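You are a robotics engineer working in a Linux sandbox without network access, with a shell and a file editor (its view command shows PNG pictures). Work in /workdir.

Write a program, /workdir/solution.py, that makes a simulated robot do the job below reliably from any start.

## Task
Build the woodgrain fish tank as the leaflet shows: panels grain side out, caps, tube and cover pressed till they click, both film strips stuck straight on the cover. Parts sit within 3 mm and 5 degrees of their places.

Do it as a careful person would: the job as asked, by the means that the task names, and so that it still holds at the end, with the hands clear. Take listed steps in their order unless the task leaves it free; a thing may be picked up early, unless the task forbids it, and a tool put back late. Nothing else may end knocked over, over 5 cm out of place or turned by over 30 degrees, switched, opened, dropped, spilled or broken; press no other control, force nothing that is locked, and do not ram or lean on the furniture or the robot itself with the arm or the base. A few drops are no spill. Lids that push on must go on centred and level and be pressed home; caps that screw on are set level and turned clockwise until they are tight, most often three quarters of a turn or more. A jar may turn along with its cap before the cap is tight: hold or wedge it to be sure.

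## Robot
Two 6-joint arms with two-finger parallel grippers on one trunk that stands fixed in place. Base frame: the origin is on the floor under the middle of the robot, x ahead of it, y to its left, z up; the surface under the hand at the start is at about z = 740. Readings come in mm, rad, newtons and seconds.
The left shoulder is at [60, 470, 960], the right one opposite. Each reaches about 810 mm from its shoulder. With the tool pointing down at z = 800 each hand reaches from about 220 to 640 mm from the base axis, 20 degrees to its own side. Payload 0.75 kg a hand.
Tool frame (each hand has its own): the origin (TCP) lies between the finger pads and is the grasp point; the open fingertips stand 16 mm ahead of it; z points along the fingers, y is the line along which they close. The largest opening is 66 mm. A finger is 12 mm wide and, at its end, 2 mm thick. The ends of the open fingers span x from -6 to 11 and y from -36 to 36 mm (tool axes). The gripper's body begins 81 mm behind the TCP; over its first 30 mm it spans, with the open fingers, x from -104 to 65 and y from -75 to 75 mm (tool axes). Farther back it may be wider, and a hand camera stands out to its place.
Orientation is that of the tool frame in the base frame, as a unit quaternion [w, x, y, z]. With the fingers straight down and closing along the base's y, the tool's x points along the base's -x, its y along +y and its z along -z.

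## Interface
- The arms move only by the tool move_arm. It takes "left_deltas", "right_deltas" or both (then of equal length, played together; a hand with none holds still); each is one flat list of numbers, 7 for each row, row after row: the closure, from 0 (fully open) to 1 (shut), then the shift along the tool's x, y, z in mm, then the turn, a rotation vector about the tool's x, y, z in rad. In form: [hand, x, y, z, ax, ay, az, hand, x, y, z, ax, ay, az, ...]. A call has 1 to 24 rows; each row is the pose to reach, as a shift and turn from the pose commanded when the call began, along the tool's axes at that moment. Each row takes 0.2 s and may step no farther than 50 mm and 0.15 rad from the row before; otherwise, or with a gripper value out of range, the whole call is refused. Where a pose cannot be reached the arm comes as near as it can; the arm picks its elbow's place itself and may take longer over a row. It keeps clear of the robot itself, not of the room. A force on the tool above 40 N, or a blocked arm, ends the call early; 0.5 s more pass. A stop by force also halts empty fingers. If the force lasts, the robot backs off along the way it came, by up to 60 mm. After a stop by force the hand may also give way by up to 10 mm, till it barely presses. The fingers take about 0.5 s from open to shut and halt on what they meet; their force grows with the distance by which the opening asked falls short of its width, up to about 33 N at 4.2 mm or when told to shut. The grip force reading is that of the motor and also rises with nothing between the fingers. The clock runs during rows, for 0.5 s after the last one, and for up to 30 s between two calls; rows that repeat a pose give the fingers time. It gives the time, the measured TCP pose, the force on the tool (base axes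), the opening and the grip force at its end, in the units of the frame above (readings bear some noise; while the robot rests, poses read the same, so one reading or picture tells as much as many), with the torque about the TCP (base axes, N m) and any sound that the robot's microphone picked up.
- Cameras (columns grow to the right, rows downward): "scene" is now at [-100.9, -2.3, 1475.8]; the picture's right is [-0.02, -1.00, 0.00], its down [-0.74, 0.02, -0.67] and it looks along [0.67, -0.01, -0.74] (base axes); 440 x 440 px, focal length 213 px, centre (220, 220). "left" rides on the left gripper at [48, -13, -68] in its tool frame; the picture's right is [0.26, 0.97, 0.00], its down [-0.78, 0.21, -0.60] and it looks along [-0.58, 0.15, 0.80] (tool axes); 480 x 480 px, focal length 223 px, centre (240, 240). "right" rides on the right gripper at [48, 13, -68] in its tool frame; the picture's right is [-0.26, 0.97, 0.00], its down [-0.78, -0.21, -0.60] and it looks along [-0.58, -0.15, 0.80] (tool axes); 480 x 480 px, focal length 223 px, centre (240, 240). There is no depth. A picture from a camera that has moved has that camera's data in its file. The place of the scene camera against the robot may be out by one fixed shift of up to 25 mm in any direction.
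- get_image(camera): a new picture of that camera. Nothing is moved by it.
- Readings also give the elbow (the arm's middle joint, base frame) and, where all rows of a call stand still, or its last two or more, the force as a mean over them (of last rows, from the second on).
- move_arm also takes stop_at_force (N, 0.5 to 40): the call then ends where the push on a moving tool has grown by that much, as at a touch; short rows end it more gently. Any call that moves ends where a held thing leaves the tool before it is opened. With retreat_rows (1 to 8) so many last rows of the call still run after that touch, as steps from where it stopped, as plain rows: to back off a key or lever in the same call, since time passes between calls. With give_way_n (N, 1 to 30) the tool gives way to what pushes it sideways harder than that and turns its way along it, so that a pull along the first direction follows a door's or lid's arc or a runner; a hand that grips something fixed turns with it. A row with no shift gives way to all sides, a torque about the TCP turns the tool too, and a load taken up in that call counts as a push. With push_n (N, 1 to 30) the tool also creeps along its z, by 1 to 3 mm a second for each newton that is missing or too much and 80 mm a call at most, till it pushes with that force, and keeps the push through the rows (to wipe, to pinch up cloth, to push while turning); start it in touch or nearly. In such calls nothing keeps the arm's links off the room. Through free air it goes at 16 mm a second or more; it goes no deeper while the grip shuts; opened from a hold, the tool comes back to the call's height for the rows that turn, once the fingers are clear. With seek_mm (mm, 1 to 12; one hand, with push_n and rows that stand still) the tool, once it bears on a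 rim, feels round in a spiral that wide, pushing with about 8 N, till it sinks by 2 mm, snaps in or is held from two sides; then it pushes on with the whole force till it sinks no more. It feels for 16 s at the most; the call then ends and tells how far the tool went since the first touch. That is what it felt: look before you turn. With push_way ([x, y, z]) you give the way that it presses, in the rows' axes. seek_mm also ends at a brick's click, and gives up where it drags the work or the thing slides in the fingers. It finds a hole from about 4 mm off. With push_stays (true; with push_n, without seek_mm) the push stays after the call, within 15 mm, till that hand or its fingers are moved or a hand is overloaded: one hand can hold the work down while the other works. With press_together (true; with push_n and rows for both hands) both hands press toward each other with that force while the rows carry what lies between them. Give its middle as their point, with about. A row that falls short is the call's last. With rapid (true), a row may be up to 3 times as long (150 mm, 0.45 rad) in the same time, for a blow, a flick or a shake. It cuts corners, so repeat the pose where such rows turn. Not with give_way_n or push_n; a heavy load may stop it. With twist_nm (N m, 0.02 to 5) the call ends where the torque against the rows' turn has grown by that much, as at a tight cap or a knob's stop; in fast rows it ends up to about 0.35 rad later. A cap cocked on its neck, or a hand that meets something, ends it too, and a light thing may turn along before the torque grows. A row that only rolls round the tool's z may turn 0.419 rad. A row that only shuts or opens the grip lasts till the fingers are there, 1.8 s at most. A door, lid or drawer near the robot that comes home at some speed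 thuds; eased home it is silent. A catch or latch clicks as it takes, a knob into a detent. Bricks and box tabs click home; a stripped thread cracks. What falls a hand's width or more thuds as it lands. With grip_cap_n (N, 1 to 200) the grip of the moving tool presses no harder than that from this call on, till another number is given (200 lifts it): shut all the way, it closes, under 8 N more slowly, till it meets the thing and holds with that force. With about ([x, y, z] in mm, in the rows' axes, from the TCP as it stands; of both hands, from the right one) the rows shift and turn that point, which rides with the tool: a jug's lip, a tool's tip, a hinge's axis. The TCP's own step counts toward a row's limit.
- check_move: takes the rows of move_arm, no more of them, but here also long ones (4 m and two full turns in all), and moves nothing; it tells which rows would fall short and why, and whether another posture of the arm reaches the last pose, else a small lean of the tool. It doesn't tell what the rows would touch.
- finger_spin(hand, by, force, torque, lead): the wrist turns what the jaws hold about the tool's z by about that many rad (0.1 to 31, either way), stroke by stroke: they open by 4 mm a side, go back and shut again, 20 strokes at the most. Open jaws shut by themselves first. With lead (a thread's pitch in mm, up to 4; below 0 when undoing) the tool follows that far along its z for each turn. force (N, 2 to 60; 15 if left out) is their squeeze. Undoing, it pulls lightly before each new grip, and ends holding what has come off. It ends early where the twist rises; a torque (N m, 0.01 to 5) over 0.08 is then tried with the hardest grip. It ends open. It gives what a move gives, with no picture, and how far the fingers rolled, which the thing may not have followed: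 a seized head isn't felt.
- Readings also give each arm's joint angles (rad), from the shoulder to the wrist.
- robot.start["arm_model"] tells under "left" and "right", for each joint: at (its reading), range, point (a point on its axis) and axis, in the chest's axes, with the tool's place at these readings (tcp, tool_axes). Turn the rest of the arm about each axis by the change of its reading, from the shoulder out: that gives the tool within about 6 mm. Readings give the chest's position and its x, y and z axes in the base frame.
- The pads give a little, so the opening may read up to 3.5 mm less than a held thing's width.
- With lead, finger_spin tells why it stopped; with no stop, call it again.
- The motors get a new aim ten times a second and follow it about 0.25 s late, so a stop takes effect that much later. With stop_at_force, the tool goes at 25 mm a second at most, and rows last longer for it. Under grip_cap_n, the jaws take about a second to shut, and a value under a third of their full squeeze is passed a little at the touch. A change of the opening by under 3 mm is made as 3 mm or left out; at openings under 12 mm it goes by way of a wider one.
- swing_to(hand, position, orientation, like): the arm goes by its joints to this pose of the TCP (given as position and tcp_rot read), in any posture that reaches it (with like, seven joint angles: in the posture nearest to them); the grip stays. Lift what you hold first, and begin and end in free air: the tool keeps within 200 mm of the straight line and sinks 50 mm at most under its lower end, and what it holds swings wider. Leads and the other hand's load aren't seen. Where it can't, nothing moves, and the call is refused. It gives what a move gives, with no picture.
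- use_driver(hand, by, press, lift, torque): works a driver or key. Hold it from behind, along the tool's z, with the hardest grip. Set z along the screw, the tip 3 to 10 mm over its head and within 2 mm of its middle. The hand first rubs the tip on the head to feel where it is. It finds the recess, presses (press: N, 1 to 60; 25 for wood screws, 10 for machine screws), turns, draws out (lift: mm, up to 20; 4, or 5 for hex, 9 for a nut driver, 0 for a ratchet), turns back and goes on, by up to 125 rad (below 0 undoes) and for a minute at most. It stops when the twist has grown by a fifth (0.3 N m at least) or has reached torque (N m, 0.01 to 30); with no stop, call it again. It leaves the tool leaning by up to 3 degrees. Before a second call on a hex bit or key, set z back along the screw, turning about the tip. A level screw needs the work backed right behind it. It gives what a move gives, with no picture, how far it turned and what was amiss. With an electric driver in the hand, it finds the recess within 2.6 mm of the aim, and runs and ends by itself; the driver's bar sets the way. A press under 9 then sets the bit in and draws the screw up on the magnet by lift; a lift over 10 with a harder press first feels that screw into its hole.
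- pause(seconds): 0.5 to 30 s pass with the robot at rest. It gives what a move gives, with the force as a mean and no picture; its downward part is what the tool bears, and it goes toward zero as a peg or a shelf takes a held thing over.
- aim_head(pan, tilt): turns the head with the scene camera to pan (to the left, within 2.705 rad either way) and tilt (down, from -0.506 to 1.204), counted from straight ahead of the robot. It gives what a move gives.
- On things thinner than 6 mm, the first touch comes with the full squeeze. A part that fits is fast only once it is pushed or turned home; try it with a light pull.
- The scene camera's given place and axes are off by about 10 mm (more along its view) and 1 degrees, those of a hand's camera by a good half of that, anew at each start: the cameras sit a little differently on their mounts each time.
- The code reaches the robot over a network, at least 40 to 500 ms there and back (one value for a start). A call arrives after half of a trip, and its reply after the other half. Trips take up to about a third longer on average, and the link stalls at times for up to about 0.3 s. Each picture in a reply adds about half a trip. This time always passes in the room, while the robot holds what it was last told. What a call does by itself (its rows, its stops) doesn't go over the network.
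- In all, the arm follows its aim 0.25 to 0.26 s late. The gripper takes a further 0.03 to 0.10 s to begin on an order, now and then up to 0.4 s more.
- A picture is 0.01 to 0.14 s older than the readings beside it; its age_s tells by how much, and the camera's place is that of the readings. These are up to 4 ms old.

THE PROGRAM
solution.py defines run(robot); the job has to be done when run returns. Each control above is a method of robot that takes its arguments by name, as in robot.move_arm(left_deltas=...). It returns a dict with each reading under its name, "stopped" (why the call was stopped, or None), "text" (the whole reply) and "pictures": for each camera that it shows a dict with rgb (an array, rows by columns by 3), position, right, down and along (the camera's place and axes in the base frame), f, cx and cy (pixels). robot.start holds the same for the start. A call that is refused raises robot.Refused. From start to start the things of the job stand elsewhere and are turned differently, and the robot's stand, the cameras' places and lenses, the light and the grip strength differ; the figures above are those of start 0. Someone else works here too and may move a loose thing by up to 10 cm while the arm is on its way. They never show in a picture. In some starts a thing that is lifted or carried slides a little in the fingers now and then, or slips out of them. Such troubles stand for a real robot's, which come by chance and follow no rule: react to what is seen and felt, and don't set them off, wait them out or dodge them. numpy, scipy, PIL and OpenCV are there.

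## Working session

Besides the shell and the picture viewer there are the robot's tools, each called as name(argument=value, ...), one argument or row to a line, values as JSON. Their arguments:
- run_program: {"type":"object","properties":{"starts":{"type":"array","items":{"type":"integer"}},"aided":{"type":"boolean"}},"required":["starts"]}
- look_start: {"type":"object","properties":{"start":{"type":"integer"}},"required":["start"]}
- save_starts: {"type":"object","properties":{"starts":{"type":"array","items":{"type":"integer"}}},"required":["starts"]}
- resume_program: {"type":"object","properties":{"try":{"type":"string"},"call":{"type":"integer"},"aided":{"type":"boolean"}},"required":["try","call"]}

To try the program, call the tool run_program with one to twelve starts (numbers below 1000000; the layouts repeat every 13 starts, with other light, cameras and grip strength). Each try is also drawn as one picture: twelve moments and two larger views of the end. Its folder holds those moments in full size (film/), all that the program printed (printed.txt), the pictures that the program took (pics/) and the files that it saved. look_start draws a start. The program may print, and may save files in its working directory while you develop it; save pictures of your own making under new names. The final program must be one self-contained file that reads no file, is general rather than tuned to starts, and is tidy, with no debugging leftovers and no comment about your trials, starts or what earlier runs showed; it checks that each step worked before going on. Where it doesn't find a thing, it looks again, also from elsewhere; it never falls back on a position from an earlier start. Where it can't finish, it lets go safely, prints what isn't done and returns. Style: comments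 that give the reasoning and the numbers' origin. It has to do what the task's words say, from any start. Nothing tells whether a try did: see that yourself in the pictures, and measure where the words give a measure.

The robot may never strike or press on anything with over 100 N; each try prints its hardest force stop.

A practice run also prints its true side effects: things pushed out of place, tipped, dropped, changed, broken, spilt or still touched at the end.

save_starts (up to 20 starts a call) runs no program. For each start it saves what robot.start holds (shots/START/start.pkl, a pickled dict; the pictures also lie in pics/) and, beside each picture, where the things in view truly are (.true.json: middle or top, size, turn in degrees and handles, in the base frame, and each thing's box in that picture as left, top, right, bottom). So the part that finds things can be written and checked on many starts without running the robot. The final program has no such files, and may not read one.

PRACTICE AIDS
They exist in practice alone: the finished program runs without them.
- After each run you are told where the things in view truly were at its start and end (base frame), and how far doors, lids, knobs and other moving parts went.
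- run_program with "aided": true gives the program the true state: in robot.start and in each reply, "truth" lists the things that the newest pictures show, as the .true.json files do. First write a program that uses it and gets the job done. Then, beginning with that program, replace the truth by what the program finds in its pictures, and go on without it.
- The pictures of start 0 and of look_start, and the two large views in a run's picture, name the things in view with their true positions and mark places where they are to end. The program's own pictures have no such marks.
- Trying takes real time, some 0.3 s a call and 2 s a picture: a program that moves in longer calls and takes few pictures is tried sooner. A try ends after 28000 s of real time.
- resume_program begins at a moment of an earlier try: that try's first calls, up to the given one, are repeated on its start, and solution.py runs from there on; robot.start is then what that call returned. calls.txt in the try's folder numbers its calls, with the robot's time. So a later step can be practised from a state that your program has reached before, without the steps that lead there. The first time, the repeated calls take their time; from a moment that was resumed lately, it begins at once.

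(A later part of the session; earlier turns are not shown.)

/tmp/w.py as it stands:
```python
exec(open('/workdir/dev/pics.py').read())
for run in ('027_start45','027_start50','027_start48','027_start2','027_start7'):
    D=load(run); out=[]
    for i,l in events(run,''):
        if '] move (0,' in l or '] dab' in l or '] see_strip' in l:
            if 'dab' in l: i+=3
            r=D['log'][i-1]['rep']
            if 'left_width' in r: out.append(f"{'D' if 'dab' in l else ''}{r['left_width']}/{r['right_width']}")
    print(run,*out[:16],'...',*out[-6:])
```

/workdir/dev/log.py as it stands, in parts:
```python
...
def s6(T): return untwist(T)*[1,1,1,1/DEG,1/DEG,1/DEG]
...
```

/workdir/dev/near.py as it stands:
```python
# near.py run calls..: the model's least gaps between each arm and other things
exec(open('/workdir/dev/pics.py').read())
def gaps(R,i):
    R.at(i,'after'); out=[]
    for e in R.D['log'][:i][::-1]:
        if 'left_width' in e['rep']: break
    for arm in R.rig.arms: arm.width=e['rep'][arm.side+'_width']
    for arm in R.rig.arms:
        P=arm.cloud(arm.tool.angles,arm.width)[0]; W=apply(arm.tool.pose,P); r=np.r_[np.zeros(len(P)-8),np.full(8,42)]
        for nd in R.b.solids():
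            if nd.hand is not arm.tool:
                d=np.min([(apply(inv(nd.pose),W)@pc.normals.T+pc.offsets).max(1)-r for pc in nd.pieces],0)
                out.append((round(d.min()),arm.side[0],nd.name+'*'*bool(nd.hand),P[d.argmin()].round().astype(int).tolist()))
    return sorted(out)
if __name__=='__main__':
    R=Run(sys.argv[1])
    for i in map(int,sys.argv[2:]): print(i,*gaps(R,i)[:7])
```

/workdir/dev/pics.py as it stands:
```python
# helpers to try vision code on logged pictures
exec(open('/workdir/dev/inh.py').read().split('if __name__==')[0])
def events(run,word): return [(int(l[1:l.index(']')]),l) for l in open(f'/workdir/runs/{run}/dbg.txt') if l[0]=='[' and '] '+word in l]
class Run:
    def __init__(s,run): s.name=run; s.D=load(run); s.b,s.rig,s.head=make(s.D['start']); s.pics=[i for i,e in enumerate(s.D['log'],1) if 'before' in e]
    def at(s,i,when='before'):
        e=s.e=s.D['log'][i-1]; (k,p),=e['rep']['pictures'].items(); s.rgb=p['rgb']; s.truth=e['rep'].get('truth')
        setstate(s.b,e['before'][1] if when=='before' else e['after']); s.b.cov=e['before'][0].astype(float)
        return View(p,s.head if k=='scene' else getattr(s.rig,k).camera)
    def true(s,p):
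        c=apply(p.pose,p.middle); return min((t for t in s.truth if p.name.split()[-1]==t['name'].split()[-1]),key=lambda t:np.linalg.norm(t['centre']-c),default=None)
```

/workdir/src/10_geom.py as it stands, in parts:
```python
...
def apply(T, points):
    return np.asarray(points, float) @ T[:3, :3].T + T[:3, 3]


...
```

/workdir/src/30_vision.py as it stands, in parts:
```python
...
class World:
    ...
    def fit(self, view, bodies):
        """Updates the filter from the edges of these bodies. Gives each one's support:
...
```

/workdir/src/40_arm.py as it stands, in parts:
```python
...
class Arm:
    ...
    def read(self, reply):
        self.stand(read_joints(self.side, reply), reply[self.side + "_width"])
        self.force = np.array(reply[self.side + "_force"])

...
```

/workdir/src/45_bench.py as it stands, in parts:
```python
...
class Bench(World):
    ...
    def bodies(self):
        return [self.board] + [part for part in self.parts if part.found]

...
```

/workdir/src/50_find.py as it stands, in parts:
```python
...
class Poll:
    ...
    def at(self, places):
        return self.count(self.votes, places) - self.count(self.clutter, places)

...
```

```bash
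cd /workdir && cat > /tmp/t.py <<'EOF'
exec(open('/workdir/dev/w.py').read())
R=Run('043_start166'); b=R.b
for i in (68,71,76,81,83):
    v=R.at(i); p=b.panels[1]; print(i,'sig',np.sqrt(np.diag(b.cov[p.states,p.states]))*[1,1,1,57,57,57],s6(p.local),end=' ')
    s=b.fit(v,[f for a in R.rig.arms for f in a.fingers]+b.bodies()); print(apply(p.pose,p.middle),s[p])
EOF
python /tmp/t.py; python dev/ov.py 043_start166 2 480 81:short:70 83:short:90
```

```text
68 sig [2.5 0.6 0.2 0.1 1.6 0.5] [-19.    0.7   8.   -0.   -4.6   0. ] [355.8 330.3 777.4] (np.float64(0.8333333333333334), np.float64(6.0))
71 sig [1.8 0.6 0.2 0.1 1.5 0.5] [-20.    0.7   7.9  -0.   -4.9   0. ] [354.3 330.5 777.4] (np.float64(0.7931034482758621), np.float64(58.0))
76 sig [1.  0.4 0.2 0.1 1.4 0.3] [-21.2   0.9   7.8  -0.   -5.6  -0.2] [354.5 330.5 777.5] (np.float64(0.8181818181818182), np.float64(11.0))
81 sig [0.9 0.4 0.2 0.1 1.3 0.3] [-20.9   0.9   7.8  -0.   -6.   -0.2] [354.5 330.6 777.7] (np.float64(0.7142857142857143), np.float64(7.0))
83 sig [0.7 0.4 0.2 0.1 1.  0.3] [-20.7   0.9   7.8  -0.   -6.2  -0.2] [354.4 330.5 777.5] (np.float64(0.46551724137931033), np.float64(58.0))
```

```bash
cd /workdir; ls; wc -l src/*.py; cat dev/mk.sh; ls runs 2>/dev/null | tail -5
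```

```text
bak
dev
exp
pics
runs
shots
solution.py
src
start0
t.py
t2.py
tr.py
v
   150 src/10_geom.py
    72 src/20_shapes.py
   138 src/25_parts.py
   381 src/30_vision.py
   228 src/40_arm.py
   177 src/45_bench.py
   241 src/50_find.py
   249 src/55_plan.py
   182 src/60_skills.py
   175 src/65_handle.py
   319 src/70_build.py
   260 src/75_film.py
    43 src/80_job.py
  2615 total
#!/bin/bash
# mk.sh [experiment file]: development build; mk.sh final: the finished program
cd /workdir
if [ "$1" = final ]; then cat src/*.py > solution.py; else cat src/*.py dev/log.py "$@" > solution.py; echo 'run=spied(run)' >> solution.py; fi
python3 -c "compile(open('solution.py').read(),'solution.py','exec')" && wc -l solution.py
043_start162
043_start163
043_start164
043_start165
043_start166
```

```bash
cd /workdir; cat src/70_build.py
```

```text
# ----------------------------------------------------------------------------
# Fitting parts into their seats
# ----------------------------------------------------------------------------

# A part's place: its pose on the host, the way in (poses against that one), the height
# under which it counts as entered, and whether it has to be pressed till it clicks.
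Seat = collections.namedtuple("Seat", "host pose way entered clicks")

HOME = 4.5  # a part that is home may still look up to so high above its place
SEATED = [0.8, 0.8, 0.4, 0.3, 0.3, 0.5]  # its play there, in mm and degrees


def straight_way(first, last):
    return [shift(z=first), shift(z=last)]


def tilted_way(length, entry, lead):
    """For a part with 1 mm of play lengthwise, too little to hit: one end goes in ahead and short
    of its stop, is pushed up to that, and so leaves all the play to the other end."""
    tilt = turn(0, -lead / length)
    return [shift(0, -2.5, entry + 6 + lead / 2) @ tilt, shift(0, -2.5, entry + lead / 5) @ tilt,
            shift(0, 2, entry - lead / 6) @ tilt, shift(0, 1.5, entry - lead)]


def height(part, seat):
    """How far the part's highest end is above its place."""
    return (apply(part.pose, part.skin) - apply(seat.host.pose @ seat.pose, part.skin))[:, 2].max()


def beside(part, seat):
    """Whether the part's foot has gone past its seat on the outside; a panel's would then be 7 mm off."""
    foot = part.skin[part.skin[:, 2] < part.skin[:, 2].min() + 1]
    return np.linalg.norm((apply(part.pose, foot) - apply(seat.host.pose @ seat.pose, foot))[:, :2], axis=1).max() > 4.5


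def distance(part, seat):
    return np.linalg.norm(apply(part.pose, part.middle) - apply(seat.host.pose @ seat.pose, part.middle))


def taken(seat, parts):
    return any(part.seated and distance(part, seat) < 14 for part in parts)


class Builder(Handler):
    def stations(self):
        """Places to which the plinth can be slid, with their costs: first where it is, then the best ones.

        The arms reach it best near the robot, but from under 25 mm behind the board's middle, or over 40 mm
        aside, it leaves no room at the film's ends. Turned a little, it offers one of them its far side."""
        bench, plinth = self.bench, self.bench.plinth
        room, rim = Room(standing(bench, plinth)), plinth.skin[plinth.skin[:, 2] > 7]
        best, weights = bench.board.pose @ shift(32, -12), np.array([1, 0.6, 0, 0, 0, 120]) / 15
        yield np.linalg.norm(untwist(inv(best) @ plinth.pose) * weights) - 1.5, plinth.pose
        grid = np.array(list(itertools.product(range(-16, 65, 8), range(-60, 85, 12), [0], [0], [0], np.arange(-12, 13, 4) * DEG)))
        costs = np.linalg.norm(grid * weights, axis=1)
        for k in costs.argsort():
            way = untwist(inv(plinth.pose) @ best @ twist(grid[k]))
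            if all(room.admits(plinth.pose @ twist(way * share), rim, 5 * share) for share in np.linspace(1, 0.2, 9)):
                yield costs[k], best @ twist(grid[k])

    def best_station(self, efforts):
        """The one, if any, where these efforts are least, even if a slide ends 5 mm and 2 degrees off."""
        bench, plinth = self.bench, self.bench.plinth

        def total_at(station, most):
            saved, total = bench.save(), 0
            plinth.local = inv(plinth.parent.pose) @ station
            try:
                for total in itertools.accumulate(efforts(), np.hypot):
                    if total >= most:
                        break
            except Trouble:
                total = most
            bench.restore(saved)
            return min(total, most)

        best, least = None, np.inf
        for index, (cost, station) in enumerate(self.stations()):
            if cost + 1.5 >= least:  # the efforts hardly ever come to less
                break
            if total_at(station, least - cost) < least - cost:
                misses = np.array([[x, y, 0, 0, 0, 0.4 * DEG * x * y] for x in (-1, 1) for y in (-1, 1)]) * (5 if index else 2)
                cost += np.mean([total_at(station @ twist(miss), 10) for miss in misses])
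                best, least = (station, cost) if cost < least else (best, least)
        return best

    def shift_plinth(self, goal):
        """It trails behind the corner by which it is dragged, so each pull takes the one that is farthest out.
        Once the tank is in, only the caps can be gripped; it swings freely round those, so the pulls are short."""
        require(goal is not None, "no hand can take it there")
        bench, plinth = self.bench, self.bench.plinth
        handles = [plinth] + [part for part in bench.panels + bench.caps if part.seated]
        for near_enough in (4, 10, 12, 12):
            way = untwist(inv(plinth.pose) @ goal)
            far = np.linalg.norm(way * [1, 1, 0, 0, 0, 120])
            if far < near_enough:
                return
            way *= min(15 / far, 1) if bench.tank.seated else 1
            hands = [(arm, grasp._replace(pose=pose, penalty=grasp.penalty + 2 * part.small - lead / 8))
                     for arm in self.rig.arms if not arm.held for part in handles for grasp in part.grasps
                     for pose in [inv(plinth.pose) @ part.pose @ grasp.pose]
                     for lead in [np.linalg.norm((goal - plinth.pose) @ pose[:, 3])]]
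            room = Room(standing(bench))
            here = Holds(plinth, hands, [plinth.pose], room)
            options = (leg for share in (1, 0.5) for leg in legs(here, Holds(plinth, hands, [plinth.pose @ twist(way * share)], room)))
            leg = next(options, None)
            require(leg, "no hand can take hold of the plinth")
            self.slide(plinth, leg)

    def goals(self, part, seat):
        pose = seat.host.pose @ seat.pose
        return [pose @ spin for spin in turned(np.eye(4), 0, 360, 15)] if part.small else [pose]

    def effort(self, part, seat):
        """The cost of the best hold that takes the part to its seat; dearer if it has to be gripped anew on the way."""
        hands, room = [(arm, grasp) for arm in self.rig.arms for grasp in part.grasps], Room(standing(self.bench, part))

        def cost(starts, goals):
            return next((leg.cost / 2 for leg in legs(starts, goals)), np.inf)

        if part.hand or part.parent is seat.host:
            there = Holds(part, hands, self.goals(part, seat)[:1], room)
            return cost(there, there)
        here, there = Holds(part, hands, [part.pose], room), Holds(part, hands, self.goals(part, seat), room)
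        return min(cost(here, there), 3 + max(cost(here, here), cost(there, there)))

    def efforts_ahead(self):
        """Plays the steps that are left through on the model."""
        loose = [part for part in self.bench.parts if not part.seated]
        for _, parts, seat in steps(self.bench):
            if not taken(seat, parts):
                part = next(part for part in parts if part in loose)
                if len(parts) > 1 or not part.found:  # then it isn't known where the part will come from
                    part.put(seat.host, seat.pose, SEATED)
                yield self.effort(part, seat)
                part.put(seat.host, seat.pose, SEATED)
                loose.remove(part)

    def best_route(self, parts, seat):
        parts = [part for part in parts if part.hand or np.isfinite(self.effort(part, seat))]
        for regrip in (None, "on the board" if all(part.stands for part in parts) else "in the air"):
            routes = {part: plan_route(part, self.goals(part, seat), self.rig.arms, regrip) for part in parts}
            if any(routes.values()):
                return min((option for option in routes.items() if option[1]), key=lambda option: sum(leg.cost for leg in option[1]))
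        return None, None

    def advance(self, parts, seat):
        """Takes the next step that brings one of the parts toward the seat. Tells whether it is in."""
        if taken(seat, parts):
            return True
        self.take_stock(seat.host, *parts)
        loose = [part for part in parts if part.found and not part.seated]
        require(loose and seat.host.found, "a part isn't in sight")
        # A part that is in a hand or on the seat goes before its likes.
        loose = [part for part in loose if part.hand] or [part for part in loose if distance(part, seat) < 14] or loose
        if seat.clicks and distance(loose[0], seat) < 6 and not loose[0].hand and not loose[0].balked:
            return self.press_home(loose[0], seat)
        part, route = self.best_route(loose, seat)
        if not route:
            self.shift_plinth(self.best_station(lambda: [min(self.effort(part, seat) for part in loose)]))
            part, route = self.best_route(loose, seat)
        for arm in self.rig.arms:
            # Passing a panel to and fro is slow, so that gets a second try with the same grip.
            if arm.held and (not route or arm.held.balked > (arm.held in self.bench.panels)):
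                return self.give_up_grip(arm, self.goals(arm.held, seat))
        if not route and loose[0] in self.bench.panels:  # one that lies flat may have to change hands twice
            part, route = loose[0], plan_pass(loose[0], self.rig.arms)
        require(route, "no hand can take it there")
        leg = route[0]
        if not part.hand:
            self.pick(part, leg.arm, leg.grasp)
        elif len(route) == 1:
            self.insert(leg.arm, seat._replace(pose=inv(seat.host.pose) @ leg.goal))
        elif part.stands:
            self.set_down(leg.arm, leg.goal)
        else:
            self.hand_over(*route)
        return False

    def persist(self, step, *args):
        """Repeats a step till it says that it is done, mending troubles on the way."""
        troubles = []
        for _ in range(30):
            try:
                if step(*args):
                    return
            except (Trouble, self.robot.Refused, np.linalg.LinAlgError) as trouble:
                troubles.append(str(trouble))
                self.recover()
                require(troubles.count(troubles[-1]) < 6, troubles[-1])
        raise Trouble("it gets no farther")

    def push(self, arm, force, pose=None, offsets=((0, 0),) * 3):
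        """Bears down at the present height, where the hand is or at offsets from a pose."""
        pose = arm.tool.pose if pose is None else pose
        drop = (apply(arm.tool.pose, TIP) - apply(pose, TIP))[2]
        self.rig.command({arm: [arm.pushing(shift(x, y, drop) @ pose, -force * EZ) for x, y in offsets]})

    def ease(self, arm):
        """Takes the push off, but for a trace that keeps the arm from springing back up."""
        self.push(arm, 0.15)

    def press(self, arm, most):
        """Pushes ever harder till something clicks or the fingers slip."""
        clicks, start = self.rig.clicks, arm.tool.pose
        for force in range(8, most + 1, 4):
            self.push(arm, force, start)
            if self.rig.clicks > clicks or np.linalg.norm(apply(arm.tool.pose, TIP) - apply(start, TIP)) > 3.5:
                break

    def press_home(self, part, seat):
        """Presses on top of a part that sits in its seat. By the task it clicks at 25 N
        at the latest; the joints' friction may take 10 N more."""
        hands = [(arm, grasp) for arm in self.rig.arms for grasp in part.presses]
        holds, clicks = Holds(part, hands, [part.pose], Room(standing(self.bench, part))), self.rig.clicks
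        for leg in itertools.islice(legs(holds, holds), 1):
            shifts = self.approach(part, leg.arm, leg.grasp._replace(pose=shift(z=4) @ leg.grasp.pose))
            self.rig.follow({leg.arm: leg.arm.line(part.pose @ leg.grasp.pose)}, 15, free=False)
            self.push(leg.arm, 3)
            if self.rig.clicks == clicks:
                self.press(leg.arm, 36)
            self.ease(leg.arm)
            self.bench.plinth.unsettle(1.5)
            if self.rig.clicks > clicks:
                part.seated = True
                part.put(seat.host, seat.pose, SEATED)
            self.withdraw(leg.arm, shifts)
            self.look(leg.arm.camera)
        part.balked += not part.seated
        require(part.seated, f"the {part.name} won't click")
        return True

    def rub(self, arm, seat, at_least):
        """Circles ever wider round the aim under a light push, till a part that stands on its seat's rim drops
        in. The soft arm takes up most of these circles; the part goes round by a millimetre or two."""
        angles = np.linspace(0, 2.5 * np.pi, 13)
        aim, clicks = seat.host.pose @ seat.pose @ inv(arm.held.local), self.rig.clicks
        for count in range(1, 6):
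            self.push(arm, 4, aim, 1.2 * count * np.c_[np.cos(angles), np.sin(angles)])
            self.push(arm, 6)
            if self.rig.clicks > clicks or (count >= at_least and height(arm.held, seat) < seat.entered):
                break

    def insert(self, arm, seat):
        part, rig, clicks = arm.held, self.rig, self.rig.clicks
        shallow = seat.entered < HOME  # too much so to see whether the part has entered

        def tool(offset):
            return seat.host.pose @ seat.pose @ offset @ inv(part.local)

        def clicked():
            return seat.clicks and rig.clicks > clicks

        def lower_than(limit):
            part.unsettle(1)
            self.bench.plinth.unsettle(1.5)
            self.look(camera)
            return clicked() or (height(part, seat) < limit and not beside(part, seat))

        self.make_way_for(arm)
        self.travel(arm, arm.solve(tool(shift(z=part.rise))))
        self.look(arm.camera)
        camera = self.watch(arm, part, seat.host, seat.host.pose @ seat.pose)
        self.look(camera)
        # Where it catches, it is tried again about a millimetre off the aim.
        for attempt, mm in enumerate((0, 0.3, 0.8)):
            self.reach(arm, tool(seat.way[0]), 40, tries=1)
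            self.look(arm.camera)
            self.look(camera)
            require(seat.host.found, "the work has been moved")
            require(arm.feels(arm.grasp), f"the {part.name} has slipped out")
            if not Room(standing(self.bench), 0).admits_arm(arm, arm.solve(tool(shift(z=2))), arm.width):
                part.balked += 1
                raise Trouble(f"the {part.name} has turned in the fingers")
            aside = shift(*self.bench.random.normal(0, mm, 2))
            rig.follow({arm: arm.line(*(tool(aside @ pose) for pose in seat.way[1:]))}, 15, free=False)
            if not lower_than(seat.entered) or (shallow and not clicked()):
                if seat.entered > 10:
                    continue  # rubbed, a panel, the tank or the tube would only swing round between the pads
                self.rub(arm, seat, shallow * (3 + attempt))
                if not lower_than(max(seat.entered, HOME)):
                    continue
            if seat.way[-1][2, 3] > 5:
                rig.follow({arm: arm.line(tool(shift(z=1)))}, 30, free=False)
            self.push(arm, 3)
            if seat.clicks and not clicked():
                self.press(arm, 24 if part.small else 28)  # as much as the grip bears
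            if clicked() or (lower_than(HOME) and not (shallow and seat.clicks and attempt < 2)):
                break
        else:
            part.unsettle(3)
            part.balked += 1
            raise Trouble(f"the {part.name} won't go home")
        self.ease(arm)
        part.seated = clicked() or not seat.clicks
        self.let_go(arm, seat.host, seat.pose, SEATED)
        part.seated |= clicked()
        if not part.seated:
            part.doubt([0, 0, 1.5, 2, 2, 0])
        self.bench.plinth.unsettle(1.5)
        self.look(camera)


def steps(bench):
    """The leaflet's steps 2 to 8: what is to be done, the parts that can serve, and the seat."""
    plinth, (x, y) = bench.plinth, POSTS[0]
    for name, parts, yaw, out in (("back", bench.panels[2:], 180, x), ("front", bench.panels[2:], 0, x),
                                  ("right", bench.panels[:2], 90, y), ("left", bench.panels[:2], -90, y)):
        way = tilted_way(np.ptp(parts[0].skin[:, 1]), 40, 12)
        yield f"the {name} panel", parts, Seat(plinth, turn(2, yaw * DEG) @ shift(-out, 0, FLOOR), way, 37, False)
    for name, post in zip(("back left", "back right", "front left", "front right"), POSTS):
        yield f"the {name} cap", bench.caps, Seat(plinth, shift(*post, POST_TOP), straight_way(16, 2.5), 5, True)
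    way = tilted_way(200, 40, 12)
    yield "the tank", [bench.tank], Seat(plinth, shift(z=FLOOR), [shift(z=14) @ way[0], *way], 37, False)
    yield "the hood", [bench.hood], Seat(bench.tank, shift(z=115), straight_way(12, -0.5), 2.7, False)
    yield "the tube", [bench.tube], Seat(bench.hood, shift(LAMP, 0, 20), tilted_way(136, 19, 9), 16, True)
    yield "the cover", [bench.cover], Seat(bench.hood, shift(PADS, 0, 9), straight_way(28, 0), 3, True)
```

```bash
cd /workdir; cat src/65_handle.py
```

```text
# ----------------------------------------------------------------------------
# Taking, passing and setting down
# ----------------------------------------------------------------------------

class Handler(Scout):
    def reach(self, arm, pose, speed=70.0, within=1.5, tries=3):
        """A straight move through free air, repeated while the readings show it to be off."""
        for _ in range(tries):
            require(self.rig.follow({arm: arm.line(pose)}, speed), "stopped on the way")
            if np.linalg.norm(untwist(inv(pose) @ arm.tool.pose) * [1, 1, 1, 80, 80, 80]) < within:
                break

    def clasp(self, arm, part, grasp):
        """Shuts the fingers. They centre the part and turn its faces to theirs."""
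        self.rig.grip({arm: 0.0})
        if not arm.feels(grasp):
            self.rig.grip({arm: grasp.opening})
            return False
        off = untwist(shift(*-TIP) @ inv(arm.tool.pose) @ part.pose @ grasp.pose @ shift(*TIP))
        local = shift(*TIP) @ twist(off * [1, 0, 1, 0, 1, 0]) @ shift(*-TIP) @ inv(grasp.pose)
        part.put(arm.tool, local, [1.5, 0.5, 1.5, 1, 2, 1], inv(local) @ shift(*TIP))
        arm.held, arm.grasp, part.balked = part, grasp, 0
        return True

    def approach(self, part, arm, grasp):
        """Brings the open hand over the part, looks closely, and goes down round it."""
        def way():
            require(part.found, f"the {part.name} has been moved")
            if part.hand:
                return [-part.rise * (part.pose @ grasp.pose)[:3, 2]]
            shifts = way_out(arm, part, part.pose, grasp, Room(standing(self.bench, part), 0.3))
            require(shifts, f"no room round the {part.name}")
            return shifts

        if not part.hand:
            self.make_way_for(arm)
        part.tire_of(grasp)
        for _ in range(2):
            hover = shift(*way()[-1]) @ part.pose @ grasp.pose
            self.travel_to_look(arm, arm.solve(hover), grasp.opening)
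            share, _ = self.look(arm.camera).supports[part]
            if part.small and grasp.width and share < 0.8 and not part.inspected:
                self.inspect(part, arm)
                raise Trouble(f"the {part.name} needed a closer look")
            shifts = way()
            if np.linalg.norm(hover[:3, 3] - shifts[-1] - (part.pose @ grasp.pose)[:3, 3]) < 6:
                break
        self.rig.grip({arm: grasp.opening})
        for step in shifts[-2::-1]:
            self.reach(arm, shift(*step) @ part.pose @ grasp.pose)
        self.reach(arm, part.pose @ grasp.pose)
        return shifts

    def withdraw(self, arm, shifts):
        start = arm.tool.pose
        for step in shifts:
            # Fingers that come off a dome which had spread them stop as if they had dropped it.
            if not self.rig.follow({arm: arm.line(shift(*step) @ start)}, 70):
                require(not arm.held, "stopped on the way")
                self.reach(arm, shift(*step) @ start, tries=1)

    def pick(self, part, arm, grasp):
        shifts = self.approach(part, arm, grasp)
        if grasp.sink:
            self.rig.follow({arm: arm.line(shift(z=-grasp.sink) @ part.pose @ grasp.pose)}, 15, free=False)
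        gripped, part.inspected = self.clasp(arm, part, grasp), False
        for other in self.bench.panels:
            if part in self.bench.panels and other.parent is self.bench.rack:
                other.doubt([2.5, 0.5, 0, 0, 1.5, 0.5])  # shutting on one panel, the fingers may shove the whole rack
        self.withdraw(arm, shifts)
        require(gripped, f"missed the {part.name}")
        self.look(arm.camera)

    def let_go(self, arm, parent, local, sigmas):
        """Opens the hand, which leaves the part at about that pose on the parent, and takes it away upward."""
        part, arm.held = arm.held, None
        self.rig.grip({arm: arm.grasp.opening})
        part.put(parent, local, sigmas, inv(local) @ shift(*local[:3, 3]))
        self.withdraw(arm, [45 * EZ])

    def set_down(self, arm, goal, rest=None):
        """Lets the part go at the goal, from where it settles into its pose of rest."""
        part, board = arm.held, self.bench.board
        self.make_way_for(arm)
        self.travel(arm, arm.solve(shift(z=part.rise) @ goal @ inv(part.local)))
        self.look(arm.camera)
        self.reach(arm, shift(z=6) @ goal @ inv(part.local))
        self.rig.follow({arm: arm.line(shift(z=-1.5) @ goal @ inv(part.local))}, 20, free=False)
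        doubt = 3 if part.stands else 7
        self.let_go(arm, board, inv(board.pose) @ (goal if rest is None else rest), [doubt, doubt, 0.5, 0.3, 0.3, 3])
        self.look(arm.camera)

    def put_aside(self, arm):
        """Sets a part down wherever there is room. One that has slid or turned in the
        fingers is let go a little higher, or askew, if the hand would else meet the board."""
        part = arm.held
        spots = np.array([pose for spot in free_spots(part, Room(standing(self.bench))) for pose in spot])
        for share, fall in itertools.product((0, 0.5, 1), (0, 4, 8, 16)) if len(spots) else ():
            askew = twist(share * untwist(arm.grasp.pose @ part.local))
            lift = shift(z=fall + part.skin[:, 2].min() - apply(askew, part.skin)[:, 2].min())
            for leg in plan_route(part, lift @ spots @ askew, [arm]):
                return self.set_down(arm, leg.goal, inv(lift) @ leg.goal @ inv(askew))
        raise Trouble(f"no place to set down the {part.name}")

    def hand_over(self, first, second):
        giver, taker, part = first.arm, second.arm, first.arm.held
        self.make_way_for(giver)
        self.travel(giver, giver.solve(first.goal @ inv(part.local)))
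        self.approach(part, taker, second.grasp)
        if self.clasp(taker, part, second.grasp):
            giver.held = None
            self.rig.grip({giver: giver.grasp.opening})
            part.unsettle(2)
        empty = giver if taker.held else taker
        self.withdraw(empty, [-part.rise * empty.tool.pose[:3, 2]])
        require(taker.held, f"the other hand missed the {part.name}")
        self.stand_aside(giver)

    def give_up_grip(self, arm, goals):
        """Frees a hand so that its part can be taken anew. That is best done on the board, where
        all of it can be seen again. But a panel would fall over there, and goes to the other hand."""
        part, arms = arm.held, self.rig.arms
        if part in self.bench.panels:
            route = plan_pass(part, arms)
            return self.hand_over(*route) if route else self.put_aside(arm)
        route = plan_route(part, goals, arms, "on the board")
        return self.set_down(arm, route[0].goal) if route else self.put_aside(arm)

    def slide(self, part, leg):
        """Drags a thing that is too heavy to lift by a corner."""
        arm, board = leg.arm, self.bench.board
        shifts = self.approach(part, arm, leg.grasp)
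        if not self.clasp(arm, part, leg.grasp):
            self.withdraw(arm, shifts)
            raise Trouble(f"missed the {part.name}")
        start, level = arm.tool.pose, board.pose @ flattened(inv(board.pose) @ part.pose)
        goal = shift(z=1) @ leg.goal @ inv(level) @ start
        # The drag bends the soft arm by about 2 mm.
        self.rig.follow({arm: arm.line(shift(*2 * unit((goal - start)[:2, 3])) @ goal)}, 40, free=False)
        self.let_go(arm, board, flattened(inv(board.pose) @ arm.tool.pose @ inv(start) @ level), [8, 8, 0.3, 0.1, 0.1, 5])
        self.travel_to_look(arm, self.lookout(arm, 1))
        self.look(arm.camera)

    def recover(self):
        """After a trouble: notes what has slipped out, and lifts the hands into free air."""
        for arm in self.rig.arms:
            if arm.held and not arm.feels(arm.grasp):
                part, arm.held = arm.held, None
                part.hand_to(self.bench.board)
                part.mark(False)
                self.rig.grip({arm: arm.grasp.opening})
            room, lifted = Room(standing(self.bench)), shift(z=55) @ arm.tool.pose
            free = room.admits_arm(arm, arm.tool.angles, arm.width, 25) and (not arm.held or room.admits(arm.held.pose, arm.held.skin, 10))
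            if not free and np.isfinite(arm.strain(arm.solve(lifted))):
                self.rig.follow({arm: arm.line(lifted)}, 50, free=False)
        for arm in self.rig.arms:
            if not arm.held:
                with contextlib.suppress(Trouble):
                    self.stand_aside(arm)

    def watch(self, arm, part, host, goal):
        """Brings the other hand's camera to where it best sees the part go to its goal."""
        other, focus = self.rig.other(arm), apply(part.pose, part.middle) - 15 * EZ
        limbs = Room(arm.pieces(arm.tool.angles, OPEN) + arm.pieces(arm.solve(goal @ inv(part.local)), OPEN))
        # To keep clear of itself, the robot bends a hand's way aside when the other is within about 45 mm.
        for gap in (50, 25):
            clear = (q for q in viewpoints(other, self.room(other), focus, 300) if limbs.admits_arm(other, q, OPEN, gap))
            options = list(itertools.islice(clear, 30))
            if len(options) > 8:
                break
        require(options, "no place to look from")
        self.travel_to_look(other, best_viewpoint(other, options, part, host, self.lenses[other]))
        return other.camera
```

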